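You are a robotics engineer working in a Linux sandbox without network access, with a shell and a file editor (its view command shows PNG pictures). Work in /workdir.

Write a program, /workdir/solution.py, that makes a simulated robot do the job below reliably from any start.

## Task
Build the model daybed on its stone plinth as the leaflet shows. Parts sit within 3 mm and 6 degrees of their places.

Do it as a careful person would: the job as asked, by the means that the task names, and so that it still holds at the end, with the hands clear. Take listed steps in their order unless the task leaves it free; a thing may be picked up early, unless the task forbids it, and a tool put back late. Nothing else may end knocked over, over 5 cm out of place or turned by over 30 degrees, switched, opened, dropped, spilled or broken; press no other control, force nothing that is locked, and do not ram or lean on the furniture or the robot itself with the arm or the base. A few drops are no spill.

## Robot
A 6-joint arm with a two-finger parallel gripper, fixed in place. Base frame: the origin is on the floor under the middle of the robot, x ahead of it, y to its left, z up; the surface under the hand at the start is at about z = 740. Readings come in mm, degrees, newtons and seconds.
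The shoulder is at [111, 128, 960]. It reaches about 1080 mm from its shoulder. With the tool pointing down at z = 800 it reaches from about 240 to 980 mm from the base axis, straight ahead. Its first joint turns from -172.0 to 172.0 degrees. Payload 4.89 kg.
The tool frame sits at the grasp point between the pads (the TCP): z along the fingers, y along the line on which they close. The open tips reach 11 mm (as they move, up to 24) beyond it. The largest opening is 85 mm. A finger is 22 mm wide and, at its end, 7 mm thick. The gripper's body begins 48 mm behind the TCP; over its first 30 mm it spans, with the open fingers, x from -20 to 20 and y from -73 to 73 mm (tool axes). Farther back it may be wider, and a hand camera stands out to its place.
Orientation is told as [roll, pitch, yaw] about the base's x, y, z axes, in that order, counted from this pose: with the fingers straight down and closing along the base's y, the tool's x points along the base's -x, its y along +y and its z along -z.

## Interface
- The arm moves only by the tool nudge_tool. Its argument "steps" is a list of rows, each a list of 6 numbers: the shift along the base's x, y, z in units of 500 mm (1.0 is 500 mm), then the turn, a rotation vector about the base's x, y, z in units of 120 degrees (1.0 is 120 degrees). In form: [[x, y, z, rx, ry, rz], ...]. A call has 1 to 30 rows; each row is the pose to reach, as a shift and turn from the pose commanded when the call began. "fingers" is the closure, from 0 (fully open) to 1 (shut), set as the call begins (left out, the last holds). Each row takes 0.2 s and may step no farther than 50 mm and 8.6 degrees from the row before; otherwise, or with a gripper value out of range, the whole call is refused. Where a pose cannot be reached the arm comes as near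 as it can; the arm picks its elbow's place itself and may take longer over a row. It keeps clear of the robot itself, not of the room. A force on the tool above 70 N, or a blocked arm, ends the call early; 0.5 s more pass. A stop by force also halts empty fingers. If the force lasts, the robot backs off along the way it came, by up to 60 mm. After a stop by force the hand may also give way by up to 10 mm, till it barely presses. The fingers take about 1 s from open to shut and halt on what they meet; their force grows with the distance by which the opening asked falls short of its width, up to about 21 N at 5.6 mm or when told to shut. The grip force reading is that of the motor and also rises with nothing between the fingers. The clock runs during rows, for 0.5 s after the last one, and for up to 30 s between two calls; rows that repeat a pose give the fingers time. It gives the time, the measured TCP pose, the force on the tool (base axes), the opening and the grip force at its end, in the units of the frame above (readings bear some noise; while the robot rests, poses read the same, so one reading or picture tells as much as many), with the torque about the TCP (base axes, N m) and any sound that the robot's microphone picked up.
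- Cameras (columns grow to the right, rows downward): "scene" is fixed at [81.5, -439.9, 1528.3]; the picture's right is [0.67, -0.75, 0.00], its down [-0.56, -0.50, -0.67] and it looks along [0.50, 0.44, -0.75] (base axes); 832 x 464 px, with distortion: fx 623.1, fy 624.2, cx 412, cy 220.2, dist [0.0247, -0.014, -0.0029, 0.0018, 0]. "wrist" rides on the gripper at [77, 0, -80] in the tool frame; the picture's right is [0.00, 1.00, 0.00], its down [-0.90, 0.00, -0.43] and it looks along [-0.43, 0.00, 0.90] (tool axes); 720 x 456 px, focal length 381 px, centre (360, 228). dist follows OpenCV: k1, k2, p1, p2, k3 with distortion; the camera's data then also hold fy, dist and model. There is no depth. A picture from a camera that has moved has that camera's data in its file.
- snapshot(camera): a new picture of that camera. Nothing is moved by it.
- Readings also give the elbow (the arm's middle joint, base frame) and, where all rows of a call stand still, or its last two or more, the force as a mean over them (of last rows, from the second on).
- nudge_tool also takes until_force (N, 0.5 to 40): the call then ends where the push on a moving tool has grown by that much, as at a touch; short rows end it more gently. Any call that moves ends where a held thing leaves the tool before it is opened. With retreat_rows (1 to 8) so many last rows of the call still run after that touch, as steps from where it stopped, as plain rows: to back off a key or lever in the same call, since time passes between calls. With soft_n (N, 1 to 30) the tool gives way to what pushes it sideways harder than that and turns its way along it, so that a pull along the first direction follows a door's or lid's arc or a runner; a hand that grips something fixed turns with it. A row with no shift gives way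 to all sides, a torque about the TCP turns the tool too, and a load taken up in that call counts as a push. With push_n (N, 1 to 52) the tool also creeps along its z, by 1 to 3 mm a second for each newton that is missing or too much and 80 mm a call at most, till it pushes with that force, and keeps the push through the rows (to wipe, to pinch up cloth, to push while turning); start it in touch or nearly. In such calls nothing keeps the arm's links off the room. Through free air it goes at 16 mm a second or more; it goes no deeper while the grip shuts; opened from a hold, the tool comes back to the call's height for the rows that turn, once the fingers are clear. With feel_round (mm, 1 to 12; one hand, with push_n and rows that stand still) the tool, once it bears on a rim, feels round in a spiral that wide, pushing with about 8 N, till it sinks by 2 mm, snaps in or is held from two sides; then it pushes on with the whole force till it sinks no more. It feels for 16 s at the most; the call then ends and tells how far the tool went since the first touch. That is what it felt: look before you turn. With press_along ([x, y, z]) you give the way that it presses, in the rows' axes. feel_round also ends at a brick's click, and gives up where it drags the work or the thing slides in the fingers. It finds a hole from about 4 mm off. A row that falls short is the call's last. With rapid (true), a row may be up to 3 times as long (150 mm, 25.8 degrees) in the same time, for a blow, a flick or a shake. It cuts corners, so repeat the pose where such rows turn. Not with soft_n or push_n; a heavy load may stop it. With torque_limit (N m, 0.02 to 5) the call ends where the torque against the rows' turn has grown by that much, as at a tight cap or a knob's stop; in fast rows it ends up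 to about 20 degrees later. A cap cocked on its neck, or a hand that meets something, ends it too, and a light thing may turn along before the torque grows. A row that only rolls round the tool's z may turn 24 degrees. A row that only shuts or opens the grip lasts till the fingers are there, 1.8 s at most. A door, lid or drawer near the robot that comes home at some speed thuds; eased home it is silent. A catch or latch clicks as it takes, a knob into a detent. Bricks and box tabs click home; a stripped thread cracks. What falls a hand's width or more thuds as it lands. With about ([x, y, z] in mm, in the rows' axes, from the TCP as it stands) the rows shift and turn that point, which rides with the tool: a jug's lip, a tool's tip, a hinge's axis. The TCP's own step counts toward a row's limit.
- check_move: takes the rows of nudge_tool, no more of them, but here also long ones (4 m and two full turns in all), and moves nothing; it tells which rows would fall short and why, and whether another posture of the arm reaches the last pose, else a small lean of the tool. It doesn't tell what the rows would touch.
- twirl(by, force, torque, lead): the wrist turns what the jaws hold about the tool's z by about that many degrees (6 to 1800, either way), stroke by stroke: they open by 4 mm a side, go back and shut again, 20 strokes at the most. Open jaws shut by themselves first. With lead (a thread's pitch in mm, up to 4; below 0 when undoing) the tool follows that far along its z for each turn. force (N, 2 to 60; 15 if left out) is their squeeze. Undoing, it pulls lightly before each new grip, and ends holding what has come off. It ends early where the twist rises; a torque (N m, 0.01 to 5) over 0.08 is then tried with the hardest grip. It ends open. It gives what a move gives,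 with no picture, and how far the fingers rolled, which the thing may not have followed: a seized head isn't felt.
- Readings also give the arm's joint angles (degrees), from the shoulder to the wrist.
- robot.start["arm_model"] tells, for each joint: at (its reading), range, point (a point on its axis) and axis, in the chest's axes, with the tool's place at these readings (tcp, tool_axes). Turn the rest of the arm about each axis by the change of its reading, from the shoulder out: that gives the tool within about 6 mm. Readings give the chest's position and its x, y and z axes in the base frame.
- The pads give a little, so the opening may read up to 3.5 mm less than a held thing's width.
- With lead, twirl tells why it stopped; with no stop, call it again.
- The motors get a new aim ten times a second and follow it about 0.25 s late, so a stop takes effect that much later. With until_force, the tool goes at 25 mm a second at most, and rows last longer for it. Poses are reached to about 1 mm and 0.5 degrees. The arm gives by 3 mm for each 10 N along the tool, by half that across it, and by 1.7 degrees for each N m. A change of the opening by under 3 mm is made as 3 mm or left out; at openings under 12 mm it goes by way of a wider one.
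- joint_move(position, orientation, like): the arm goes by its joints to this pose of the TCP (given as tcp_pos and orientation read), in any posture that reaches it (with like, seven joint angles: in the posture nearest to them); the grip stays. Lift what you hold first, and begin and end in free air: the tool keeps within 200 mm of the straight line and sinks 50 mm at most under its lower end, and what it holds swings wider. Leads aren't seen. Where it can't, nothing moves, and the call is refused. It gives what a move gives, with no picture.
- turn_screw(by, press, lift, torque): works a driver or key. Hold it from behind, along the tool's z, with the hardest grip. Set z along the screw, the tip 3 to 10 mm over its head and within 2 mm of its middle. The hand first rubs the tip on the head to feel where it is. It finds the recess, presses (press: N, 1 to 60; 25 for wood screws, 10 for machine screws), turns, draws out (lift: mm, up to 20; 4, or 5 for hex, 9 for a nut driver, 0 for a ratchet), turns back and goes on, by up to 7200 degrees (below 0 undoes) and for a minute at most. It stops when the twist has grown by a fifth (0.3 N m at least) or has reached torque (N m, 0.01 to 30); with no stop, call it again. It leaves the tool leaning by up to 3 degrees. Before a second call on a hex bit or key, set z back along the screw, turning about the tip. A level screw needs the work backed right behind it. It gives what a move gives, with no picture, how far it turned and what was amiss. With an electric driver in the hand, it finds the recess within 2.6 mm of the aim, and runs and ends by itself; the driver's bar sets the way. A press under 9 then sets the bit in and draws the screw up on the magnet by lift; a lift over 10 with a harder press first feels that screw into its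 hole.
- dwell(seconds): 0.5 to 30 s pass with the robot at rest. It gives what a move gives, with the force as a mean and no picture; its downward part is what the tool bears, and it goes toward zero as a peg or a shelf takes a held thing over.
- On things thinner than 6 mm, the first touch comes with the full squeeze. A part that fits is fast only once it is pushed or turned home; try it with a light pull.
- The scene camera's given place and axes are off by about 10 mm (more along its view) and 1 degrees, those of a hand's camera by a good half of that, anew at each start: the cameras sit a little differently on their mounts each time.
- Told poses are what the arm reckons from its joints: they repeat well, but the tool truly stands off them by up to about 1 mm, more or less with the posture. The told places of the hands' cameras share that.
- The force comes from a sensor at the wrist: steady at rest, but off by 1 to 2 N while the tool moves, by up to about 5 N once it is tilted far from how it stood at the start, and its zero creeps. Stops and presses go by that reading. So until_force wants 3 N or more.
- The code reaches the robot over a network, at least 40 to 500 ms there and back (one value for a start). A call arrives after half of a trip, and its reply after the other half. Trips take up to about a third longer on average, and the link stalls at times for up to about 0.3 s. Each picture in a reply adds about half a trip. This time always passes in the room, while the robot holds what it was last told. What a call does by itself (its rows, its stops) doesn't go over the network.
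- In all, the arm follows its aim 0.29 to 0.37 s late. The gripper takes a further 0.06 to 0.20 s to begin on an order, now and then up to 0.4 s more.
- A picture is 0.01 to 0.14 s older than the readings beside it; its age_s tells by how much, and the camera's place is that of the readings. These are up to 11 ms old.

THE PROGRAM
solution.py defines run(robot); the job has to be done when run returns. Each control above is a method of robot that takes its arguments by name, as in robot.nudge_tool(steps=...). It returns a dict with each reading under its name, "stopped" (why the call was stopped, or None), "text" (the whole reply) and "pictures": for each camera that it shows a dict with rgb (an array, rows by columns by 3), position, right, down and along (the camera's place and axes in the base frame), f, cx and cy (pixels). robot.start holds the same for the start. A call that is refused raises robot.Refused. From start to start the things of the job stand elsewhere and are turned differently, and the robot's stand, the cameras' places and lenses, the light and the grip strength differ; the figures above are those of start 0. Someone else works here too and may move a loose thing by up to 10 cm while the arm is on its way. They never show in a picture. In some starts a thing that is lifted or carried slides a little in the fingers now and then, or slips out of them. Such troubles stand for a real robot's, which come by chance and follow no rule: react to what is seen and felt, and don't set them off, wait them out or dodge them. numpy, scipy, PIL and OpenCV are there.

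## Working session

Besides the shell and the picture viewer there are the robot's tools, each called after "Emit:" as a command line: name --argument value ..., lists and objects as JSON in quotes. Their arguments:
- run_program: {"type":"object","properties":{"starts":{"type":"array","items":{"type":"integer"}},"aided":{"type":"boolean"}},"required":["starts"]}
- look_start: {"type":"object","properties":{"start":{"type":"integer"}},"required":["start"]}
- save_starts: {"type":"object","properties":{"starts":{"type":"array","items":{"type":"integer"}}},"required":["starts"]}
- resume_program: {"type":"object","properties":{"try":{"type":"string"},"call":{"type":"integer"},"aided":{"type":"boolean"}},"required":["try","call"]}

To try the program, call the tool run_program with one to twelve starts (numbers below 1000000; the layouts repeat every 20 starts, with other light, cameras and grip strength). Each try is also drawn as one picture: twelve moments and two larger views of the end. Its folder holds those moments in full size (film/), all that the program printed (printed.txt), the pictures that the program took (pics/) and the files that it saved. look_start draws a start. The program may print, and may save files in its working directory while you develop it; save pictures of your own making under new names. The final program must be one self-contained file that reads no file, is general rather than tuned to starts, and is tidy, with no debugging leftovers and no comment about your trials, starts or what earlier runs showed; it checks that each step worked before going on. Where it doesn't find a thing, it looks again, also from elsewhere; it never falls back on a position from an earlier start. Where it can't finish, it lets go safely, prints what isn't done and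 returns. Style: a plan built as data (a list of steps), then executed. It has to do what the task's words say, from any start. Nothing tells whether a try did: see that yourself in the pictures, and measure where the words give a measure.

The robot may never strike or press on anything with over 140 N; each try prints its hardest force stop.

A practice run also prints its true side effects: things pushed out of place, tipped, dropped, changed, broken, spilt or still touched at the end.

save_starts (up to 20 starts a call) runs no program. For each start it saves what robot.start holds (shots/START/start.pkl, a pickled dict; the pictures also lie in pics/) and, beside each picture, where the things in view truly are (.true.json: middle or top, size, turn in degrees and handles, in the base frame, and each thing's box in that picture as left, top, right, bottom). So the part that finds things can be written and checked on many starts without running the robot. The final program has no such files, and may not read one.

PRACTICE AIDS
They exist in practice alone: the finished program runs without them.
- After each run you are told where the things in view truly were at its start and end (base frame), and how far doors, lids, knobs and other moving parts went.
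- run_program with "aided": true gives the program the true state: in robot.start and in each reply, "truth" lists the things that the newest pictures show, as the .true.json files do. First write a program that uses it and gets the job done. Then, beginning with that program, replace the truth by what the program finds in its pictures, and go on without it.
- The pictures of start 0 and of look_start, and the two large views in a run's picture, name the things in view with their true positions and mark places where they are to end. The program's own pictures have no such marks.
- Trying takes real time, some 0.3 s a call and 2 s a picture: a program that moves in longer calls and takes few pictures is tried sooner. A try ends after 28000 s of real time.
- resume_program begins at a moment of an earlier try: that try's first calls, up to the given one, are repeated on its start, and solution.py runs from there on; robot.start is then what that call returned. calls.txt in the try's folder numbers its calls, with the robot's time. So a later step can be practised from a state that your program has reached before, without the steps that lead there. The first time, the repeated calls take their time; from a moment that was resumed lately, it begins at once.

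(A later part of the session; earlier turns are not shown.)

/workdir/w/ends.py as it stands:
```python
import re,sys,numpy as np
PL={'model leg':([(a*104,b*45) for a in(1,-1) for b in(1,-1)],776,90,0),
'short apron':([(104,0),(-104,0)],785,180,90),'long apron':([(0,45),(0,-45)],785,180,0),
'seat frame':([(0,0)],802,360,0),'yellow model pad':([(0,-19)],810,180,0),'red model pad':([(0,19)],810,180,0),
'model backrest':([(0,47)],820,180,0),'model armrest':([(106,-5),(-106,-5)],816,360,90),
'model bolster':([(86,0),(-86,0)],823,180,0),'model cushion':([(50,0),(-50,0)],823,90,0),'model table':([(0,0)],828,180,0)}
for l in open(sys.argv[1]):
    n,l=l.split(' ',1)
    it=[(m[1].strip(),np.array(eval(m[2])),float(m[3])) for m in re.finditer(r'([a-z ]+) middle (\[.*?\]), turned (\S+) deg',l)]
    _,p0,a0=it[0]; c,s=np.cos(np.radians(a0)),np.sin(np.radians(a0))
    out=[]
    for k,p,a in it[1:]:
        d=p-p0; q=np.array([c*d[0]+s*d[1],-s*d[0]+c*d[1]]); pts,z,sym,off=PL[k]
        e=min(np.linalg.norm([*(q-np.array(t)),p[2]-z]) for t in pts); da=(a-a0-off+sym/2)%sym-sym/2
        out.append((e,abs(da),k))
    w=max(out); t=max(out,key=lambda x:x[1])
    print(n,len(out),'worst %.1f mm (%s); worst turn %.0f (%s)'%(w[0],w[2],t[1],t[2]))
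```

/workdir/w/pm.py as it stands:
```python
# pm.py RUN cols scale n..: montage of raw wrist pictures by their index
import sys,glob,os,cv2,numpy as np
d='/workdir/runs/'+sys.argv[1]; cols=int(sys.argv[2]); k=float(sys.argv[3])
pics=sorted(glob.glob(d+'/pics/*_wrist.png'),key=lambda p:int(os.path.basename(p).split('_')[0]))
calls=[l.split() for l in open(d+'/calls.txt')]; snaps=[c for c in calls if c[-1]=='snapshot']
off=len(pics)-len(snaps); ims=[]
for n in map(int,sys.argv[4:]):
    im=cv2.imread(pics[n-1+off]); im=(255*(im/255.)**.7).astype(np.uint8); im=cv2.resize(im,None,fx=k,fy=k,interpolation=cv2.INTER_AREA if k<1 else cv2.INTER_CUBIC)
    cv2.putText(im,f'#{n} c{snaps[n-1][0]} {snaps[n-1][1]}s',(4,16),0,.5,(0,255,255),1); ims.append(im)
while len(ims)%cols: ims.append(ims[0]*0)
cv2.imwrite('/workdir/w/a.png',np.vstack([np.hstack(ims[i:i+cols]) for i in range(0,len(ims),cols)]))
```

```bash
cd /workdir && cat > w/ends068.txt <<'EOF'
232 stone plinth middle [646.0, 180.0, 748.0], turned -91.0 degrees; model leg middle [602.0, 284.0, 776.0], turned 179.0 degrees; model leg middle [690.0, 75.0, 776.0], turned 179.0 degrees; model leg middle [600.0, 76.0, 776.0], turned -1.0 degrees; short apron middle [645.0, 75.0, 785.0], turned 180.0 degrees; long apron middle [691.0, 179.0, 785.0], turned 89.0 degrees; long apron middle [600.0, 179.0, 785.0], turned 90.0 degrees; seat frame middle [646.0, 179.0, 802.0], turned -90.0 degrees; yellow model pad middle [627.0, 179.0, 810.0], turned 89.0 degrees; red model pad middle [665.0, 180.0, 810.0], turned 90.0 degrees; model backrest middle [693.0, 179.0, 820.0], turned 89.0 degrees; model armrest middle [642.0, 286.0, 816.0], turned -1.0 degrees; model armrest middle [640.0, 73.0, 816.0], turned 0.0 degrees; model bolster middle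 [645.0, 93.0, 823.0], turned -90.0 degrees; model cushion middle [646.0, 229.0, 823.0], turned 89.0 degrees; model bolster middle [646.0, 266.0, 823.0], turned 89.0 degrees
233 stone plinth middle [440.0, -386.0, 748.0], turned -2.0 degrees; model leg middle [543.0, -435.0, 776.0], turned -93.0 degrees; model leg middle [338.0, -337.0, 776.0], turned 178.0 degrees; model leg middle [335.0, -427.0, 776.0], turned -2.0 degrees; short apron middle [336.0, -383.0, 785.0], turned 88.0 degrees; seat frame middle [440.0, -386.0, 802.0], turned -2.0 degrees; yellow model pad middle [440.0, -406.0, 810.0], turned -2.0 degrees; red model pad middle [440.0, -368.0, 810.0], turned -2.0 degrees; model backrest middle [441.0, -340.0, 820.0], turned -2.0 degrees; model armrest middle [546.0, -395.0, 816.0], turned 88.0 degrees; model armrest middle [334.0, -388.0, 816.0], turned 88.0 degrees; model bolster middle [526.0, -390.0, 823.0], turned 178.0 degrees; model cushion middle [489.0, -388.0, 823.0], turned -93.0 degrees; model bolster middle [354.0, -384.0, 823.0], turned 178.0 degrees; model cushion middle [390.0, -384.0, 823.0], turned -92.0 degrees; model table middle [440.0, -385.0, 828.0], turned -2.0 degrees
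234 stone plinth middle [633.0, 52.0, 748.0], turned -90.0 degrees; model leg middle [679.0, -52.0, 776.0], turned -179.0 degrees; model leg middle [587.0, 156.0, 776.0], turned 1.0 degrees; model leg middle [589.0, -52.0, 776.0], turned 90.0 degrees; long apron middle [679.0, 53.0, 785.0], turned -90.0 degrees; short apron middle [634.0, -52.0, 785.0], turned -179.0 degrees; seat frame middle [633.0, 53.0, 802.0], turned -90.0 degrees; yellow model pad middle [613.0, 52.0, 810.0], turned -89.0 degrees; red model pad middle [651.0, 53.0, 810.0], turned 90.0 degrees; model backrest middle [680.0, 53.0, 820.0], turned -89.0 degrees; model armrest middle [629.0, -53.0, 816.0], turned 0.0 degrees; model armrest middle [627.0, 158.0, 816.0], turned 0.0 degrees; model bolster middle [634.0, -33.0, 823.0], turned -89.0 degrees; model cushion middle [633.0, 2.0, 823.0], turned -180.0 degrees; model bolster middle [632.0, 138.0, 823.0], turned -90.0 degrees; model cushion middle [632.0, 103.0, 823.0], turned 90.0 degrees
235 stone plinth middle [612.0, 182.0, 748.0], turned -175.0 degrees; model leg middle [504.0, 218.0, 776.0], turned -175.0 degrees; model leg middle [720.0, 147.0, 776.0], turned -175.0 degrees; model leg middle [512.0, 128.0, 776.0], turned 95.0 degrees; short apron middle [508.0, 173.0, 785.0], turned -85.0 degrees; long apron middle [616.0, 137.0, 785.0], turned 5.0 degrees; seat frame middle [612.0, 183.0, 802.0], turned -175.0 degrees; yellow model pad middle [611.0, 202.0, 810.0], turned 5.0 degrees; red model pad middle [614.0, 164.0, 810.0], turned 5.0 degrees; model backrest middle [616.0, 136.0, 820.0], turned -175.0 degrees; model armrest middle [717.0, 197.0, 816.0], turned -85.0 degrees; model armrest middle [506.0, 178.0, 816.0], turned -85.0 degrees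; model bolster middle [526.0, 174.0, 823.0], turned -174.0 degrees; model cushion middle [662.0, 187.0, 823.0], turned -175.0 degrees; model bolster middle [697.0, 190.0, 823.0], turned 5.0 degrees; model cushion middle [562.0, 179.0, 823.0], turned 95.0 degrees
236 stone plinth middle [572.0, 163.0, 748.0], turned -92.0 degrees; model leg middle [531.0, 269.0, 776.0], turned -3.0 degrees; model leg middle [523.0, 61.0, 776.0], turned 88.0 degrees; model leg middle [613.0, 58.0, 776.0], turned 88.0 degrees; short apron middle [568.0, 59.0, 785.0], turned 178.0 degrees; long apron middle [618.0, 162.0, 785.0], turned 88.0 degrees; seat frame middle [571.0, 163.0, 802.0], turned -92.0 degrees; yellow model pad middle [552.0, 164.0, 810.0], turned -92.0 degrees; red model pad middle [590.0, 162.0, 810.0], turned 88.0 degrees; model backrest middle [618.0, 161.0, 820.0], turned -92.0 degrees; model armrest middle [562.0, 57.0, 816.0], turned -3.0 degrees; model armrest middle [571.0, 269.0, 816.0], turned -2.0 degrees; model bolster middle [575.0, 249.0, 823.0], turned 87.0 degrees; model cushion middle [569.0, 113.0, 823.0], turned -2.0 degrees; model bolster middle [568.0, 77.0, 823.0], turned -92.0 degrees; model cushion middle [573.0, 213.0, 823.0], turned 88.0 degrees
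237 stone plinth middle [733.0, 27.0, 748.0], turned -88.0 degrees; model leg middle [685.0, 130.0, 776.0], turned -178.0 degrees; model leg middle [691.0, -78.0, 776.0], turned 2.0 degrees; model leg middle [781.0, -75.0, 776.0], turned -178.0 degrees; long apron middle [687.0, 27.0, 785.0], turned 92.0 degrees; short apron middle [736.0, -77.0, 785.0], turned -178.0 degrees; seat frame middle [732.0, 28.0, 802.0], turned -88.0 degrees; yellow model pad middle [713.0, 28.0, 810.0], turned -88.0 degrees; red model pad middle [751.0, 29.0, 810.0], turned 91.0 degrees; model backrest middle [779.0, 29.0, 820.0], turned -89.0 degrees; model armrest middle [725.0, 133.0, 816.0], turned 2.0 degrees; model armrest middle [730.0, -78.0, 816.0], turned 1.0 degrees; model bolster middle [735.0, -58.0, 823.0], turned -88.0 degrees; model cushion middle [731.0, 77.0, 823.0], turned -178.0 degrees; model bolster middle [730.0, 114.0, 823.0], turned 92.0 degrees; model cushion middle [734.0, -23.0, 823.0], turned 94.0 degrees
238 stone plinth middle [467.0, -365.0, 748.0], turned -64.0 degrees; model leg middle [471.0, -478.0, 776.0], turned -154.0 degrees; model leg middle [381.0, -291.0, 776.0], turned -154.0 degrees; long apron middle [425.0, -384.0, 785.0], turned -64.0 degrees; seat frame middle [467.0, -365.0, 802.0], turned -64.0 degrees; yellow model pad middle [450.0, -375.0, 810.0], turned -64.0 degrees; red model pad middle [484.0, -358.0, 810.0], turned -64.0 degrees; model backrest middle [509.0, -345.0, 820.0], turned -64.0 degrees; model armrest middle [416.0, -272.0, 816.0], turned 26.0 degrees; model armrest middle [508.0, -463.0, 816.0], turned 26.0 degrees; model bolster middle [429.0, -289.0, 823.0], turned -64.0 degrees; model cushion middle [446.0, -319.0, 823.0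], turned -154.0 degrees; model bolster middle [503.0, -440.0, 823.0], turned -59.0 degrees; model cushion middle [488.0, -411.0, 823.0], turned -154.0 degrees; model table middle [467.0, -365.0, 828.0], turned -64.0 degrees
239 stone plinth middle [628.0, 35.0, 748.0], turned -90.0 degrees; model leg middle [583.0, 139.0, 776.0], turned 1.0 degrees; model leg middle [674.0, -69.0, 776.0], turned 0.0 degrees; model leg middle [584.0, -69.0, 776.0], turned -180.0 degrees; short apron middle [630.0, -69.0, 785.0], turned -180.0 degrees; seat frame middle [629.0, 35.0, 802.0], turned -89.0 degrees; yellow model pad middle [609.0, 34.0, 810.0], turned 91.0 degrees; red model pad middle [648.0, 35.0, 810.0], turned -89.0 degrees; model backrest middle [676.0, 35.0, 820.0], turned 90.0 degrees; model armrest middle [624.0, -71.0, 816.0], turned 0.0 degrees; model armrest middle [623.0, 141.0, 816.0], turned 0.0 degrees; model bolster middle [630.0, -52.0, 823.0], turned -89.0 degrees; model cushion middle [628.0, 85.0, 823.0], turned 90.0 degrees; model bolster middle [628.0, 120.0, 823.0], turned -89.0 degrees; model cushion middle [629.0, -16.0, 823.0], turned -179.0 degrees; model table middle [629.0, 35.0, 828.0], turned 90.0 degrees
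240 stone plinth middle [574.0, 81.0, 748.0], turned -91.0 degrees; model leg middle [526.0, -23.0, 776.0], turned -1.0 degrees; model leg middle [616.0, -25.0, 776.0], turned -91.0 degrees; model leg middle [531.0, 185.0, 776.0], turned -1.0 degrees; short apron middle [571.0, -24.0, 785.0], turned 179.0 degrees; long apron middle [619.0, 79.0, 785.0], turned 89.0 degrees; long apron middle [529.0, 81.0, 785.0], turned 89.0 degrees; seat frame middle [574.0, 80.0, 802.0], turned -91.0 degrees; yellow model pad middle [554.0, 80.0, 810.0], turned -91.0 degrees; red model pad middle [593.0, 80.0, 810.0], turned 89.0 degrees; model backrest middle [621.0, 80.0, 820.0], turned 89.0 degrees; model armrest middle [567.0, -25.0, 816.0], turned -1.0 degrees; model armrest middle [571.0, 187.0, 816.0], turned -1.0 degrees; model bolster middle [572.0, -5.0, 823.0], turned -91.0 degrees; model cushion middle [573.0, 30.0, 823.0], turned 179.0 degrees; model bolster middle [575.0, 166.0, 823.0], turned -91.0 degrees
241 stone plinth middle [596.0, 139.0, 748.0], turned 26.0 degrees; model leg middle [483.0, 134.0, 776.0], turned -154.0 degrees; model leg middle [709.0, 144.0, 776.0], turned -65.0 degrees; model leg middle [522.0, 53.0, 776.0], turned 27.0 degrees; short apron middle [502.0, 94.0, 785.0], turned -64.0 degrees; long apron middle [615.0, 99.0, 785.0], turned 26.0 degrees; seat frame middle [597.0, 139.0, 802.0], turned 26.0 degrees; yellow model pad middle [606.0, 122.0, 810.0], turned 26.0 degrees; red model pad middle [589.0, 156.0, 810.0], turned 26.0 degrees; model backrest middle [576.0, 182.0, 820.0], turned -154.0 degrees; model armrest middle [694.0, 181.0, 816.0], turned 116.0 degrees; model armrest middle [504.0, 88.0, 816.0], turned 116.0 degrees; model bolster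 middle [674.0, 177.0, 823.0], turned 26.0 degrees; model cushion middle [551.0, 117.0, 823.0], turned -154.0 degrees; model bolster middle [520.0, 102.0, 823.0], turned -154.0 degrees; model cushion middle [641.0, 161.0, 823.0], turned -64.0 degrees
EOF
python3 w/ends.py w/ends068.txt; cat src/l_job.py
```

```text
232 15 worst 2.0 mm (long apron); worst turn 1 (short apron)
233 15 worst 1.2 mm (yellow model pad); worst turn 1 (model leg)
234 15 worst 1.4 mm (red model pad); worst turn 1 (model leg)
235 15 worst 1.4 mm (model cushion); worst turn 1 (model bolster)
236 15 worst 1.3 mm (model armrest); worst turn 1 (model leg)
237 15 worst 2.0 mm (model armrest); worst turn 2 (model cushion)
238 14 worst 2.9 mm (model bolster); worst turn 5 (model bolster)
239 15 worst 2.2 mm (model bolster); worst turn 1 (model leg)
240 15 worst 1.7 mm (model leg); worst turn 0 (model leg)
241 15 worst 1.7 mm (yellow model pad); worst turn 1 (model leg)
class Builder:
    """Works through the plan, and deals with what goes wrong."""

    def __init__(self, robot):
        self.arm = Arm(robot)
        self.eyes = Eyes(self.arm)
        self.hands, self.room = Hands(self.eyes), self.eyes.room
        self.cleared, self.retaken, self.shoved = set(), Counter(), []

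    def persist(self, act, *arguments):
        """Repeats an act till it says that it is done."""
        trouble = None
        for _ in range(TRIES):
            try:
                if trouble:
                    self.recover(trouble)
                trouble = None
                if act(*arguments) is not False:
                    return
            except (Trouble, self.arm.robot.Refused, ValueError, LookupError) as caught:
                print('Trying again:', caught)
                if not isinstance(caught, Trouble): log('  !CRASH', __import__('traceback').format_exc())  #DBG
                trouble = caught
        raise Trouble(trouble or 'a part cannot be brought into a good position')

    def recover(self, trouble):
        held = self.hands.move
        self.put_back()
        if held:
            self.eyes.look_again(held.thing.middle)
        if isinstance(trouble, Moved):
            if trouble.point is None:
                self.eyes.find_model()
            else:
                self.eyes.look_again(trouble.point, trouble.suspect)

    def put_back(self):
        hands = self.hands
        if hands.move:
            hands.rise(30)
            hands.set_down(hands.source @ hands.hold, hands.move.take_gap)

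    def mount(self, step):
        """One go at a step. False if it only made ready for the next go."""
        room, kin = self.room, self.arm.kin
        if not room.open_steps([step]):
            return True
        self.eyes.hunt(step.kind)
        goals, move = step.kind.twins(room.seat_of(step)), None
        inside = [thing for thing in room.loose() if near_by(step.kind.solid, goals[0], [thing.placed], 1)]
        for thing in inside:
            if thing.kind is step.kind and (room.in_place(step, thing.pose) or room.engaged(step, thing.pose)):
                thing.pose, thing.built = step.kind.nearest(goals[0], thing.pose), step
                if step.tucked:
                    self.hands.bed_down(thing)
                return True
        if len(inside) > sum(thing.kind is step.kind for thing in inside[:1]) and self.park(self.parkings(inside)):
            return False
        things = room.loose(step.kind)
        things = [thing for thing in things if thing in inside] or list(filter(room.on_plinth, things)) or things
        if not things:
            raise Trouble(f'no {step.name} is to be seen')
        if not step.depth and room.in_place(step, things[0].pose, 6):
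            goals = [shifted(goal, (goal - things[0].pose)[:3, 3] * (0.5, 0.5, 0)) for goal in goals]
        for thing in things:
            move = plan_move(kin, room, thing, goals, step.drops, limit=move.cost if move else np.inf) or move
        log('STEP', step.name, step.place, move and describe(move))  #DBG
        if (move is None or move.cost > 1.5 + 0.4 * move.drop) and self.shove_clear(step, things, goals, move):
            return False
        if move is None:
            if not self.park(self.remedies(step, things, goals)):
                raise Moved(f'there is no way to take the {step.name}', things[0].middle)
            return False
        self.hands.take(move)
        if not self.taken_well(step, move):
            return False
        self.hands.put_in(step)
        self.inspect(move.thing)
        return bool(move.thing.built)

    def taken_well(self, step, move):
        """Checks a hold by the opening and by the picture. A doubtful one is given up, but not for ever."""
        excess, earlier = self.arm.gap - move.grip.width, self.retaken[step]
        if step.kind.solid is BOLSTER and excess < -0.55 and earlier < 4:
            self.retaken[step] += 1
            self.roll_over(move.thing)
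            return False
        if not step.kind.soft and (excess > 0.35 and earlier < 3 or self.hands.clearness < 0.4 and not earlier):
            self.retaken[step] += 1
            raise Trouble(f'the {step.name} does not sit in the fingers as it should')
        return True

    def roll_over(self, thing):
        """Rolls a bolster off its side, on which it looks as ever but is narrower; else it gives it more room."""
        self.put_back()
        middle = pose(thing.kind.solid.middle)
        for T in (thing.pose @ middle @ pose(R=turn(X, 90)) @ inverse(middle), thing.pose):
            thing.pose = T
            if self.park(self.parkings([thing])):
                break

    def shove_clear(self, step, things, goals, move):
        """Pushes a part into the clear, if it can then be taken much better; from one spot twice at most."""
        room, kin = self.room, self.arm.kin
        for thing in [move.thing] if move else things:
            earlier = sum(np.linalg.norm(spot - thing.middle) < 8 for spot in self.shoved)
            shove = earlier < 2 and plan_shove(kin, room, thing)
            if shove and plan_move(kin, room, Thing(thing.kind, shifted(thing.pose, shove[1])), goals, step.drops,
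                                   [thing], move.cost - 1 if move else np.inf):
                log('  shove')  #DBG
                self.shoved.append(thing.middle)
                self.hands.shove(thing, *shove)
                return True
        return False

    def parkings(self, things):
        """Moves that put one of some things aside, the better first."""
        for planner in (plan_parking, plan_rescue):
            moves = [planner(self.arm.kin, self.room, thing) for thing in things]
            yield from sorted(filter(None, moves), key=lambda move: move.cost)

    def remedies(self, step, things, goals):
        """Moves that might help a step on: one of its own parts laid better, or another put out of the way."""
        room, kin, later = self.room, self.arm.kin, PLAN[PLAN.index(step) + 1:]
        places = [thing.placed for thing in things] + [(step.kind.solid, goals[0])]
        others = [other for other in room.things if other not in things and other.built in (None, *later)
                  and near_by(*other.placed, places, 70)]
        ideal = [Thing(step.kind, T) for T in room.free_places(things[0], np.eye(3), 2)[::5]]
        if any(plan_move(kin, room, thing, goals, step.drops, things) for thing in ideal):
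            yield from self.parkings(things)
        yield from self.parkings([other for other in others
                                  if any(plan_move(kin, room, thing, goals, step.drops, [other]) for thing in things)])
        yield from self.parkings([other for other in others if any(
            plan_parking(kin, room, thing, [other]) and not plan_parking(kin, room, thing) for thing in things)])
        for other in sorted(others, key=lambda other: -later.index(other.built) if other.built else -len(later)):
            if (step, other) not in self.cleared:
                self.cleared.add((step, other))
                yield from self.parkings([other])

    def park(self, moves):
        """Does the first of some moves that put a thing aside. False if there is none."""
        move = next(moves, None)
        if move:
            log('  park', move.thing.kind.name, describe(move))  #DBG
            self.hands.take(move)
            self.hands.set_down(shifted(move.goal, move.drop * Z), move.leave_gap)
            self.eyes.look_again(move.thing.middle)
        return bool(move)

    def inspect(self, thing):
        """Checks that a part that was let go lies in its place; in doubt it is looked at from all sides."""
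        room, group, views = self.room, alone(thing.kind.solid), [self.arm.look()]
        self.eyes.sight_model(views)
        others = near_by(*thing.placed, room.solids(thing))
        T, score = refit(group, [thing.pose], views, SEATED, others)
        log('    inspect', step_between(thing.pose, T) * (1, 1, 1, 57, 57, 57), likeness(group, thing.pose, views, others), score)  #DBG
        if score < (FAINT if thing.kind.rail else LIKELY) or not room.in_place(thing.built, T):
            self.eyes.look_again(thing.middle, thing)
        elif score > SURE:
            room.reseat(thing, T)

    def advance(self):
        """Does the first step that is open; with none left, looks the model over. True if all is well."""
        steps = self.room.open_steps(PLAN)
        if steps:
            self.persist(self.mount, steps[0])
            return False
        self.persist(self.eyes.look_again, self.room.plinth[:3, 3])
        return not self.room.open_steps(PLAN)

    def build(self):
        try:
            for act in (self.eyes.find_plinth, self.eyes.find_bench, self.eyes.survey):
                self.persist(act)
            if not any(self.advance() for _ in range(len(PLAN) + TRIES)):
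                raise Trouble('parts keep leaving their places')
        except Trouble as trouble:
            self.give_up(trouble)
        self.hands.rise(HOVER)

    def give_up(self, trouble):
        """Lets go safely and tells what is left to do."""
        try:
            self.put_back()
        except (Trouble, self.arm.robot.Refused):
            if self.hands.move:
                self.hands.sink()
                self.hands.let_go(self.hands.move.take_gap)
        print(f'Giving up: {trouble}. Not put in:', ', '.join(step.name for step in self.room.open_steps(PLAN)))


def run(robot):
    Builder(robot).build()
```

```bash
cd /workdir && tail -150 runs/068_start238/calls.txt | awk '{printf "%s | ", $0} END {print ""}' | cut -c1-5000; grep -c snapshot runs/068_start238/calls.txt; grep -n "def in_place" -A22 src/g_room.py; grep -n "def open_steps" -A10 src/g_room.py; grep -n "def reseat" -A16 src/g_room.py
```

```text
450 839.4 s nudge_tool | 451 841.0 s nudge_tool | 452 842.8 s nudge_tool | 453 844.5 s nudge_tool | 454 844.7 s snapshot | 455 847.4 s nudge_tool | 456 847.6 s snapshot | 457 850.0 s nudge_tool | 458 850.1 s snapshot | 459 851.9 s nudge_tool | 460 853.4 s nudge_tool | 461 855.0 s nudge_tool | 462 855.2 s snapshot | 463 860.3 s nudge_tool | 464 860.5 s snapshot | 465 862.1 s nudge_tool | 466 864.3 s nudge_tool | 467 866.2 s nudge_tool | 468 867.7 s nudge_tool | 469 869.3 s nudge_tool | 470 870.9 s nudge_tool | 471 871.0 s snapshot | 472 874.3 s nudge_tool | 473 874.5 s snapshot | 474 878.0 s nudge_tool | 475 878.1 s snapshot | 476 881.2 s nudge_tool | 477 881.4 s snapshot | 478 889.1 s nudge_tool | 479 889.3 s snapshot | 480 890.9 s nudge_tool | 481 893.2 s nudge_tool | 482 895.0 s nudge_tool | 483 896.7 s nudge_tool | 484 896.8 s snapshot | 485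 901.6 s nudge_tool | 486 901.8 s snapshot | 487 903.2 s nudge_tool | 488 903.4 s snapshot | 489 905.4 s nudge_tool | 490 905.6 s snapshot | 491 908.2 s nudge_tool | 492 910.1 s nudge_tool | 493 911.6 s nudge_tool | 494 913.9 s nudge_tool | 495 915.1 s nudge_tool | 496 916.8 s nudge_tool | 497 918.5 s nudge_tool | 498 918.7 s snapshot | 499 924.7 s nudge_tool | 500 924.9 s snapshot | 501 926.5 s nudge_tool | 502 928.1 s nudge_tool | 503 930.0 s nudge_tool | 504 931.6 s nudge_tool | 505 931.8 s snapshot | 506 934.9 s nudge_tool | 507 936.6 s nudge_tool | 508 940.8 s nudge_tool | 509 940.9 s snapshot | 510 943.6 s nudge_tool | 511 943.8 s snapshot | 512 947.1 s nudge_tool | 513 947.2 s snapshot | 514 950.7 s nudge_tool | 515 950.9 s snapshot | 516 961.6 s nudge_tool | 517 961.8 s snapshot | 518 963.4 s nudge_tool | 519 965.0 s nudge_tool | 520 966.9 s nudge_tool | 521 968.5 s nudge_tool | 522 968.7 s snapshot | 523 973.8 s nudge_tool | 524 974.0 s snapshot | 525 975.5 s nudge_tool | 526 975.6 s snapshot | 527 978.8 s nudge_tool | 528 978.9 s snapshot | 529 980.9 s nudge_tool | 530 981.1 s snapshot | 531 983.5 s nudge_tool | 532 985.1 s nudge_tool | 533 986.6 s nudge_tool | 534 988.7 s nudge_tool | 535 989.9 s nudge_tool | 536 991.7 s nudge_tool | 537 993.4 s nudge_tool | 538 993.5 s snapshot | 539 999.5 s nudge_tool | 540 999.6 s snapshot | 541 1003.2 s nudge_tool | 542 1003.4 s snapshot | 543 1006.9 s nudge_tool | 544 1007.1 s snapshot | 545 1010.5 s nudge_tool | 546 1010.7 s snapshot | 547 1024.7 s nudge_tool | 548 1024.8 s snapshot | 549 1026.7 s nudge_tool | 550 1028.3 s nudge_tool | 551 1030.2 s nudge_tool | 552 1031.8 s nudge_tool | 553 1032.0 s snapshot | 554 1034.9 s nudge_tool | 555 1035.1 s snapshot | 556 1036.8 s nudge_tool | 557 1039.2 s nudge_tool | 558 1040.9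 s nudge_tool | 559 1042.8 s nudge_tool | 560 1047.1 s nudge_tool | 561 1047.3 s snapshot | 562 1050.6 s nudge_tool | 563 1050.7 s snapshot | 564 1054.2 s nudge_tool | 565 1054.4 s snapshot | 566 1057.7 s nudge_tool | 567 1057.9 s snapshot | 568 1064.2 s nudge_tool | 569 1064.3 s snapshot | 570 1065.9 s nudge_tool | 571 1067.8 s nudge_tool | 572 1069.7 s nudge_tool | 573 1071.3 s nudge_tool | 574 1071.5 s snapshot | 575 1076.8 s nudge_tool | 576 1077.0 s snapshot | 577 1078.5 s nudge_tool | 578 1078.6 s snapshot | 579 1081.6 s nudge_tool | 580 1081.7 s snapshot | 581 1083.8 s nudge_tool | 582 1084.0 s snapshot | 583 1086.3 s nudge_tool | 584 1087.9 s nudge_tool | 585 1089.4 s nudge_tool | 586 1091.5 s nudge_tool | 587 1092.7 s nudge_tool | 588 1094.4 s nudge_tool | 589 1096.0 s nudge_tool | 590 1096.2 s snapshot | 591 1099.7 s nudge_tool | 592 1099.9 s snapshot | 593 1102.5 s nudge_tool | 594 1102.7 s snapshot | 595 1106.0 s nudge_tool | 596 1106.1 s snapshot | 597 1109.6 s nudge_tool | 598 1109.7 s snapshot | 599 1116.5 s nudge_tool | 
203
44:    def in_place(self, step, T, tolerance=2.0):
45-        """Is a pose near enough to a step's seat? No part can lie lower than that, whatever it seems."""
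46-        seat = step.kind.nearest(self.seat_of(step), T)
47-        T = shifted(T, np.clip(seat[2, 3] - T[2, 3], 0, 3) * Z)
48-        return same_pose(step.kind, T, seat, tolerance, 8) and abs(step_between(seat, T)[5]) < np.radians(2 * tolerance)
49-
50-    def engaged(self, step, T):
51-        """Must a part that seems to be at this pose be in its seat? Just beside it, a firm one stands higher."""
52-        seat, middle = self.seat_of(step), step.kind.solid.middle
53-        return step.firm and same_pose(step.kind, T, seat, 11, 14) and (carry(T, middle) - carry(seat, middle))[2] < 2.5
54-
55-    def reseat(self, thing, T):
56-        """Takes a built part's place and turn from a measured pose; its height is that of its seat."""
57-        thing.pose = levelled(shifted(T, (self.seat_of(thing.built) - T)[2, 3] * Z))
58-
59-    def settled(self, kind, T):
60-        """A pose that all but stands in a holder or rests on the table, brought to that height."""
61-        for place in RACKED.get(kind.name, ()):
62-            if same_pose(kind, T, self.bench @ place, 6, 3):
63-                return pose((*T[:2, 3], TABLE + place[2, 3]), turn(Z, bearing(T[:3, 0])))
64-        gap = carry(T, kind.solid.corners)[:, 2].min() - TABLE
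65-        return shifted(T, -gap * Z) if gap < 1.6 and np.abs(T[2, :3]).max() > 0.999 else T
66-
36:    def open_steps(self, plan):
37-        return [step for step in plan if not any(thing.built is step for thing in self.things)]
38-
39-    def seat_of(self, step):
40-        """Where a step's part belongs; for one that goes into the seat frame, by where that has come to lie."""
41-        frames = [t for t in self.things if t.built and t.built is not step and t.kind.solid is FRAME and step.depth]
42-        return (frames[0].pose @ inverse(frames[0].built.seat) if frames else self.plinth) @ step.seat
43-
44-    def in_place(self, step, T, tolerance=2.0):
45-        """Is a pose near enough to a step's seat? No part can lie lower than that, whatever it seems."""
46-        seat = step.kind.nearest(self.seat_of(step), T)
55:    def reseat(self, thing, T):
56-        """Takes a built part's place and turn from a measured pose; its height is that of its seat."""
57-        thing.pose = levelled(shifted(T, (self.seat_of(thing.built) - T)[2, 3] * Z))
58-
59-    def settled(self, kind, T):
60-        """A pose that all but stands in a holder or rests on the table, brought to that height."""
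61-        for place in RACKED.get(kind.name, ()):
62-            if same_pose(kind, T, self.bench @ place, 6, 3):
63-                return pose((*T[:2, 3], TABLE + place[2, 3]), turn(Z, bearing(T[:3, 0])))
64-        gap = carry(T, kind.solid.corners)[:, 2].min() - TABLE
65-        return shifted(T, -gap * Z) if gap < 1.6 and np.abs(T[2, :3]).max() > 0.999 else T
66-
67-    def on_plinth(self, thing):
68-        return bool(near_by(*thing.placed, [(PLINTH_SPACE, self.plinth)], 3))
69-
70-    def least_likeness(self, thing):
71-        """Less will do for a soft part, and on the model, where a part is seen against its own colour."""
```

View /workdir/runs/068_start238/film.png

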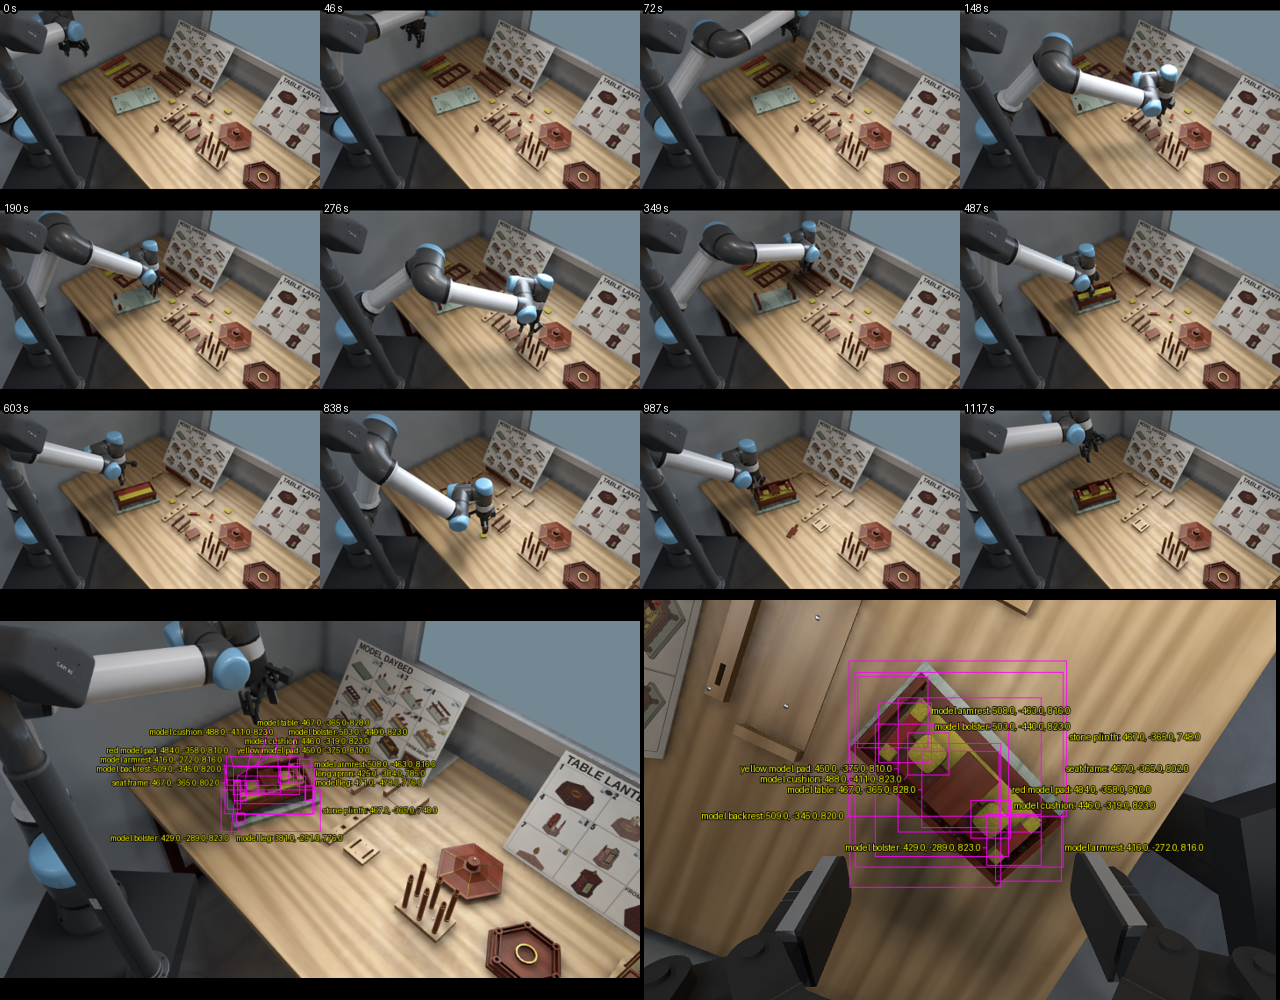

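```bash
cd /workdir && python3 w/pm.py 068_start238 4 0.68 172 180 181 182 183 186 195 196 197 198 199 203; cat src/k_hands.py
```

```text
# Offsets along and across a part by which the way into its seat is felt for, one go after another.
NUDGES = [(0, 0), (0, 0), (-2, 0), (2, 0), (0, -1.2), (0, 1.2)]


class Hands:
    """Takes things, puts them in and pushes them, checking each act."""

    def __init__(self, eyes):
        self.eyes, self.arm, self.room = eyes, eyes.arm, eyes.room
        self.move, self.source, self.clearness = None, None, 0.0
        self.hold, self.seen = None, None

    def rise(self, height, opening=None, way=Z):
        arm = self.arm
        start = shifted(arm.aim, min(height, 14) * way)
        return arm.follow(straight(arm.aim, start, 7) + straight(start, shifted(arm.aim, height * way), 30), opening)

    def trim(self, wanted):
        """Takes out what the joints' friction left of a move, arriving from above."""
        arm = self.arm
        aim = stepped(arm.aim, step_between(arm.pose, wanted))
        arm.follow(straight(arm.aim, shifted(aim, 3 * Z)) + [aim, aim])

    def lower(self, target, free, force=5.0):
        """Goes down to a pose, feeling its way for the last bit. Returns how far short it ends."""
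        arm, way = self.arm, way_out(target)
        above = shifted(target, min(free, (arm.pose - target)[:3, 3] @ way) * way)
        if apart(arm.pose, above)[0] > 1 and not arm.line(above, 25, rest=1):
            raise Moved('the hand was stopped on its way down', target[:3, 3])
        if np.linalg.norm(np.cross((above - arm.pose)[:3, 3], way)) > 0.9:
            self.trim(above)
        return self.press(target, force)

    def press(self, target, force):
        """Goes on down as far as a pose, or till it bears. Returns how far short that is, with the arm's give."""
        arm, way = self.arm, way_out(target)
        before = arm.force
        arm.line(shifted(arm.aim, (target - arm.pose)[:3, 3] @ way * way), 3.0, until_force=force)
        return (arm.pose - target)[:3, 3] @ way + GIVE * max((arm.force - before) @ way - 1.5, 0)

    def confirm(self, thing):
        """Checks from above that a thing is where it was believed to be, and refines its pose."""
        room, kind, views = self.room, thing.kind, [self.arm.look()]
        others = near_by(*thing.placed, room.solids(thing))
        starts = [thing.pose] if kind.rail else kind.flips(thing.pose)
        T, score = refit(alone(kind.solid), starts, views, SLIDING, others)
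        distance, angle = apart(T, thing.pose)
        log('    confirm', step_between(thing.pose, T)[:3], angle, score)  #DBG
        if score < room.least_likeness(thing):
            raise Moved(f'the {kind.name} is not where it was', thing.middle)
        thing.pose = T
        if distance > 3 or angle > 5:
            raise Trouble(f'the {kind.name} lies a little differently')

    def take(self, move):
        """Takes a thing. A grip that fails counts as a worse one from then on."""
        arm, thing, grip = self.arm, move.thing, move.grip
        way = way_out(thing.pose @ grip.tool)
        self.eyes.travel(shifted(thing.pose @ grip.tool, HOVER * way), move.take_gap)
        self.confirm(thing)
        grip.cost += 1
        target = thing.pose @ grip.tool
        tips = (carry(target, hand_skin(move.take_gap)) @ way).min()
        short = self.lower(target, (carry(thing.pose, thing.kind.solid.corners) @ way).max() - tips + 5)
        if short > 3:
            self.rise(HOVER, way=way)
            raise Moved(f'the fingers met something over the {thing.kind.name}', thing.middle)
        if arm.reply['stopped']:
            arm.line(shifted(arm.aim, 1.5 * way))
        arm.follow([arm.aim] * 2, 0)
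        error = step_between(np.eye(4), inverse(arm.pose) @ target)
        log('    took', 'short', short, 'error', error[:3], 'gap', arm.gap, 'force', arm.force)  #DBG
        self.move, self.source, thing.built = move, arm.pose, None
        self.hold = self.seen = stepped(np.eye(4), error * (1, 0, 1, 0, 1, 0)) @ inverse(grip.tool)
        self.check_hold()
        grip.cost -= 1
        self.rise(HOVER)
        self.check_hold()
        self.clearness = 0.6
        self.clearness = self.sight_held(arm.look(), 0.0)

    def check_hold(self):
        """What has turned in the fingers is laid down where it is, and like what has fallen it must be found anew."""
        arm, move = self.arm, self.move
        if not move.grip.holds(arm.gap):
            lifted, opening = apart(arm.pose, self.source)[0] > 5, max(move.take_gap, arm.gap + 6)
            if lifted and arm.gap > 4:
                self.sink()
            thing, self.move = move.thing, None
            thing.pose = arm.pose @ self.hold
            point = thing.middle
            log('  !lost', thing.kind.name, point, 'goal', move.goal[:3, 3], 'gap', arm.gap)  #DBG
            if np.linalg.norm((thing.pose - move.goal)[:2, 3]) < 15:
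                thing.pose = move.goal
            else:
                self.room.things.remove(thing)
            if arm.gap > 4 or not lifted:
                arm.follow([arm.aim] * 2, opening)
            self.rise(HOVER, opening, way_out(arm.pose))
            raise Moved(f'the {thing.kind.name} is not in the fingers', point)

    def sight_held(self, view, doubt=0.06):
        """Measures how the held thing sits between the pads.

        It may sink and tip there at any time. As the background can mislead, a change has to fit the
        better the greater it is, and any other shift is only believed if it fits better by the `doubt`.
        Of a rail held by its faces, the pose `seen` goes into the `hold` only as far as it is clearly tipped.
        """
        thing, grip, kind = self.move.thing, self.move.grip, self.move.thing.kind
        thing.pose = view.tool @ self.hold
        if kind.soft or grip.edgy:
            return 0.0
        view, closing, doubt = view.crowded(), view.tool[:3, 1], doubt + kind.doubt
        level = unit(np.cross(closing, -Z))
        tips = pose(carry(view.tool, tip_reach(grip.width) * Z), np.array([level, closing, np.cross(level, closing)]).T)
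        group = [(kind.solid, inverse(tips) @ view.tool @ self.seen)]
        others = near_by(BODY, view.tool, self.room.solids(thing), 60)
        axes = np.kron(np.eye(2), tips[:3, :3])
        sinking, shifting = (axes @ stiffness(*spread) @ axes.T for spread in (
            ((0.03, 0.03, 2), (0.02, 3, 0.02)), ((1.5, 0.5, 1.5), (0.4, 3, 0.4))))
        before = likeness(group, tips, [view], others)
        T, score = refit(group, [tips], [view], sinking, others)
        if score < self.clearness - 0.15:
            starts = [tips @ pose(sunk * Z, turn(Y, tipped)) for sunk in (0, 3, 7) for tipped in (0, -6, 6, -15, 15)]
            T, score = refit(group, starts, [view], sinking, others)
        starts = [T @ pose(by * X) for by in ((0, -4, 4, -8, 8) if kind.solid.radius > 50 else (0,))]
        other, other_score = refit(group, starts, [view], shifting, others)
        if other_score > score + doubt:
            T, score = other, other_score
        log('    held', step_between(np.eye(4), inverse(tips) @ T) * (1, 1, 1, 57, 57, 57), before, score, other_score)  #DBG
        if score > max(before + doubt / 4 + 0.015 * max(sum(apart(tips, T)) - 2, 0), LIKELY):
            self.seen = inverse(view.tool) @ T @ group[0][1]
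        if not kind.rail or grip.width > 10:
            self.hold = self.seen
        elif apart(self.hold, self.seen)[1] > 3:
            pivot = pose(tip_reach(grip.width) * Z)
            self.hold = pivot @ pose(R=(self.seen @ inverse(self.hold))[:3, :3]) @ inverse(pivot) @ self.hold
        thing.pose = view.tool @ self.hold
        return max(score, before)

    def carry_to(self, goal):
        """Brings the held thing to a pose."""
        try:
            self.eyes.travel(goal @ inverse(self.hold), load=(self.move.thing, self.hold))
        finally:
            self.check_hold()

    def let_go(self, opening, height=HOVER):
        arm, thing = self.arm, self.move.thing
        thing.pose, self.move = arm.pose @ self.hold, None
        arm.follow([arm.aim] * 2, opening)
        self.rise(height, way=way_out(arm.pose))

    def set_down(self, goal, opening):
        """Stands the held thing on what is under this pose."""
        way = way_out(goal @ inverse(self.hold))
        self.carry_to(shifted(goal, HOVER * way))
        self.sight_held(self.arm.look())
        self.lower(shifted(goal @ inverse(self.hold), -2 * way), 20, force=4.0)
        log('    set down', (self.arm.pose @ self.hold - goal)[:3, 3], self.arm.force)  #DBG
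        self.let_go(opening)

    def sink(self):
        """Lowers the held thing on to whatever is under it, as far as the hand has room."""
        arm = self.arm
        hand = np.vstack([hand_skin(round(gap), 6.0) for gap in (arm.gap, self.move.take_gap)])
        free = self.room.chart(self.move.thing).headroom([arm.pose], hand, 6)[0]
        self.press(shifted(arm.pose, -max(free - 3, 0) * way_out(arm.pose)), 4.0)

    def line_up(self, seat, height, tolerance):
        """Brings the held thing to a height over its seat, by what the camera shows of both."""
        arm, thing = self.arm, self.move.thing
        corners = thing.kind.solid.corners
        for _ in range(4):
            view = arm.look()
            thing.pose = view.tool @ self.hold
            if not thing.kind.rail:
                self.sight_held(view)
            if not self.eyes.sight_model([view], thing):
                raise Moved('the plinth is not where it was', None)
            wanted = shifted(self.room.plinth @ seat, height * Z)
            miss = (carry(wanted, corners) - carry(arm.pose @ self.hold, corners))[corners[:, 2] < 18]
            log('    miss', np.abs(miss).max(0))  #DBG
            if np.linalg.norm(miss[:, :2], axis=1).max() < tolerance:
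                break
            if apart(wanted @ inverse(self.hold), self.move.goal @ self.move.grip.tool)[1] > 20:
                raise Trouble(f'the {thing.kind.name} has turned too far in the fingers')
            self.trim(wanted @ inverse(self.hold))
            self.check_hold()

    def approach(self, step, seat):
        """Brings the held thing over its seat. A rail is first looked at beside the model, against the table."""
        room, thing, seat = self.room, self.move.thing, shifted(seat, step.detour * Y)
        goal = room.plinth @ seat
        clear = -room.close_up(goal[:3, 3], thing).headroom([goal], thing.kind.solid.skin(3.0), 6)[0]
        high = max(clear + 14, step.depth + 14, 24)
        if thing.kind.rail:
            self.carry_to(shifted(goal, high * Z + 35 * np.sign(seat[:3, 3] @ seat[:3, 1]) * goal[:3, 1]))
            self.sight_held(self.arm.look())
        self.carry_to(shifted(goal, high * Z))
        self.line_up(seat, high, 2.0)

    def try_seat(self, step, seat, beyond, nudge):
        """One go at lowering the held thing to a pose, or a little beyond it. Returns how far short it ends."""
        arm, room = self.arm, self.room
        low = max(step.depth + 4 + 3 * step.kind.rail - (seat[2, 3] - step.place[2]), 4)
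        above = room.plinth @ shifted(seat, (0, step.detour, low)) @ inverse(self.hold)
        arm.line(above, 4.0, rest=1, until_force=6)
        self.check_hold()
        if arm.pose[2, 3] > above[2, 3] + 2:
            log('    in: blocked', arm.pose[2, 3] - above[2, 3])  #DBG
            return low + arm.pose[2, 3] - above[2, 3]
        self.line_up(seat, low, 0.6)
        if any(nudge):
            arm.line(shifted(arm.aim, (room.plinth @ seat)[:3, :2] @ nudge), until_force=4)
        target = shifted(room.plinth @ seat @ inverse(self.hold), -beyond * Z)
        short = self.press(target, 9.0 if step.firm else 4.0) - beyond
        log('    in', 'short', short, 'force', arm.force, 'at', step_between(room.plinth @ seat, arm.pose @ self.hold) * (1, 1, 1, 57, 57, 57))  #DBG
        self.check_hold()
        return short

    def enter(self, step, seat, beyond):
        """Lowers the held thing to a pose in the plinth's frame, feeling for the way in if it must."""
        for attempt, nudge in enumerate(NUDGES if step.depth else NUDGES[:2]):
            short = self.try_seat(step, seat, beyond, nudge)
            if short < step.slack:
                return short
            self.rise(max(step.depth + 8 - self.move.drop - short, 8))
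            if not step.kind.rail:
                self.sight_held(self.arm.look())
            elif attempt % 2:
                self.approach(step, shifted(seat, -self.move.drop * Z))
        raise Moved(f'the {step.name} does not go in', self.move.goal[:3, 3])

    def fit_between(self, step, seat):
        """Lowers the held apron between its neighbours. Returns how far short it ends.

        If one end catches on an edge it tips, and is next tried nearer to its other end; if it stands on the
        pins, nearer to the middle; if it stops on a shoulder, farther outward. Half way down and level, it only
        binds: let go, it centres itself.
        """
        along = outward = 0.0
        for _ in NUDGES:
            aim = shifted(seat @ pose(along * X), outward * unit(seat[:3, 3] * Y))
            short = self.try_seat(step, aim, 3.0, (0, 0))
            if short < step.slack:
                return short
            self.sight_held(self.arm.look())
            tipped = 90 - slope(self.move.thing.pose[:3, 0])
            log('    tipped', tipped, along, outward)  #DBG
            if abs(tipped) > 1.5:
                along = np.clip(along - np.copysign(0.8, tipped), -1.3, 1.3)
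            elif short > 9.5:
                along /= 3
            elif short > 6:
                return short
            outward = 0.5 * (short < 6)
            self.rise(max(step.depth + 8 - short, 8))
        raise Moved(f'the {step.name} does not go in', self.move.goal[:3, 3])

    def slide(self, way):
        """Moves the held thing along till it meets something."""
        self.arm.line(shifted(self.arm.aim, way), 0.8, until_force=3.5)
        log('    slid', (inverse(self.room.plinth) @ self.arm.pose @ self.hold)[:3, 3], self.arm.force, bool(self.arm.reply['stopped']))  #DBG
        self.check_hold()

    def tuck_in(self, step, seat):
        """Dips the held pad's far end into the frame and up against it, so that the other end clears the rim."""
        arm, half = self.arm, step.kind.solid.high[0]
        held_at = inverse(self.hold)[0, 3]
        lead = -np.copysign(1, held_at)
        end = pose(lead * half * X)
        tipped = end @ pose(R=turn(Y, lead * np.degrees(4.8 / (half + abs(held_at))))) @ inverse(end)
        self.enter(step, shifted(seat @ pose((-2.5 * lead, 0, 1)) @ tipped, -step.aside * Y), 0.0)
        self.slide(4.5 * lead * (self.room.plinth @ seat)[:3, 0])
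        if step.aside:
            arm.line(arm.aim @ self.hold @ inverse(tipped) @ inverse(self.hold), 2.0, rest=1, until_force=5)
            self.slide(1.6 * step.aside * self.room.plinth[:3, 1])

    def put_in(self, step):
        """Lowers the held thing into its seat and lets go."""
        room, move = self.room, self.move
        thing, seat = move.thing, inverse(room.plinth) @ move.goal
        self.approach(step, seat)
        spot = np.zeros(3) if step.kind.rail else carry(inverse(self.hold), tip_reach(12) * Z)
        if step.tucked:
            self.tuck_in(step, seat)
            unsure = False
        else:
            short = (self.fit_between(step, seat) if step.snug
                     else self.enter(step, shifted(seat, move.drop * Z), 0.0 if move.drop else 3.0))
            unsure = step.depth and (short > 1.5 or step.kind.rail)
        if step.spread:
            self.slide(step.spread * room.plinth[:3, 0] + Z)
        self.let_go(move.leave_gap, 25 if unsure else HOVER)
        thing.pose, thing.built = room.plinth @ seat, step
        if unsure:
            self.press_home(thing, carry(thing.pose, spot))
        if step.tucked:
            self.bed_down(thing)

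    def feel(self, thing, spot):
        """Presses on a part with the shut finger tips, and stays. Returns how much too high it stands there."""
        tool = shifted(self.arm.aim, spot - carry(self.arm.aim, tip_reach(12) * Z))
        top = around(spot, 6, 1.0).relief([thing.placed]).max()
        tool = shifted(tool, (top - carry(tool, hand_skin(0))[:, 2].min()) * Z)
        self.arm.line(shifted(tool, 20 * Z), rest=5, opening=0)
        short = self.lower(shifted(tool, -3 * Z), 12, force=7.0) - 3
        log('    pressed', short, self.arm.force)  #DBG
        return short

    def press_home(self, thing, spot):
        high = self.feel(thing, spot)
        self.rise(HOVER)
        if high > 3:
            raise Moved(f'the {thing.kind.name} stands proud', thing.middle, thing)

    def bed_down(self, thing):
        """Feels a pad over both outer crossbars; pressed farther out, it would tip up.

        One that rides on a rim is rubbed inward and to both sides, till it drops in.
        """
        arm, (lengthwise, across) = self.arm, thing.pose[:3, :2].T
        for outward in (-lengthwise, lengthwise):
            spot = thing.middle + BAR_X * outward
            tools = np.array([upright(spot + HOVER * Z, bearing(outward) + turned) for turned in (0, 90, -90)])
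            self.eyes.travel(tools[arm.kin.reaches(tools, self.room.chart()).argmax()], 0)
            for size in (3, 4, 5):
                if self.feel(thing, spot) < 1.9:
                    self.rise(HOVER)
                    break
                pressed = shifted(arm.aim, -2 * Z)
                for inward, aside in ((0, 0), (1, 0), (1, -1), (1, 1)):
                    arm.line(shifted(pressed, size * (aside * across - inward * outward)), 1.0, rest=1)
                    log('    rub', (arm.pose - pressed)[:3, 3], arm.force)  #DBG
                self.rise(20)
            else:
                self.press_home(thing, spot)

    def shove(self, thing, start, way, opening, drags):
        arm = self.arm
        self.eyes.travel(shifted(start, HOVER * Z), opening)
        if self.lower(shifted(start, -2 * drags * Z), 22, force=4.0) < 2.5 + 2 * drags:
            if drags:
                arm.line(shifted(arm.aim, -2 * Z))
            log('    shoving', (arm.pose - start)[:3, 3], arm.force)  #DBG
            arm.line(shifted(arm.aim, way + 3 * (not drags) * unit(way)), 5.0, until_force=10)
            log('    shoved', (arm.pose - start)[:3, 3], arm.force)  #DBG
            arm.line(shifted(arm.aim, 4 * (Z if drags else -unit(way))))
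            thing.pose = shifted(thing.pose, way)
        self.rise(HOVER)
        self.eyes.look_again(thing.middle)
```

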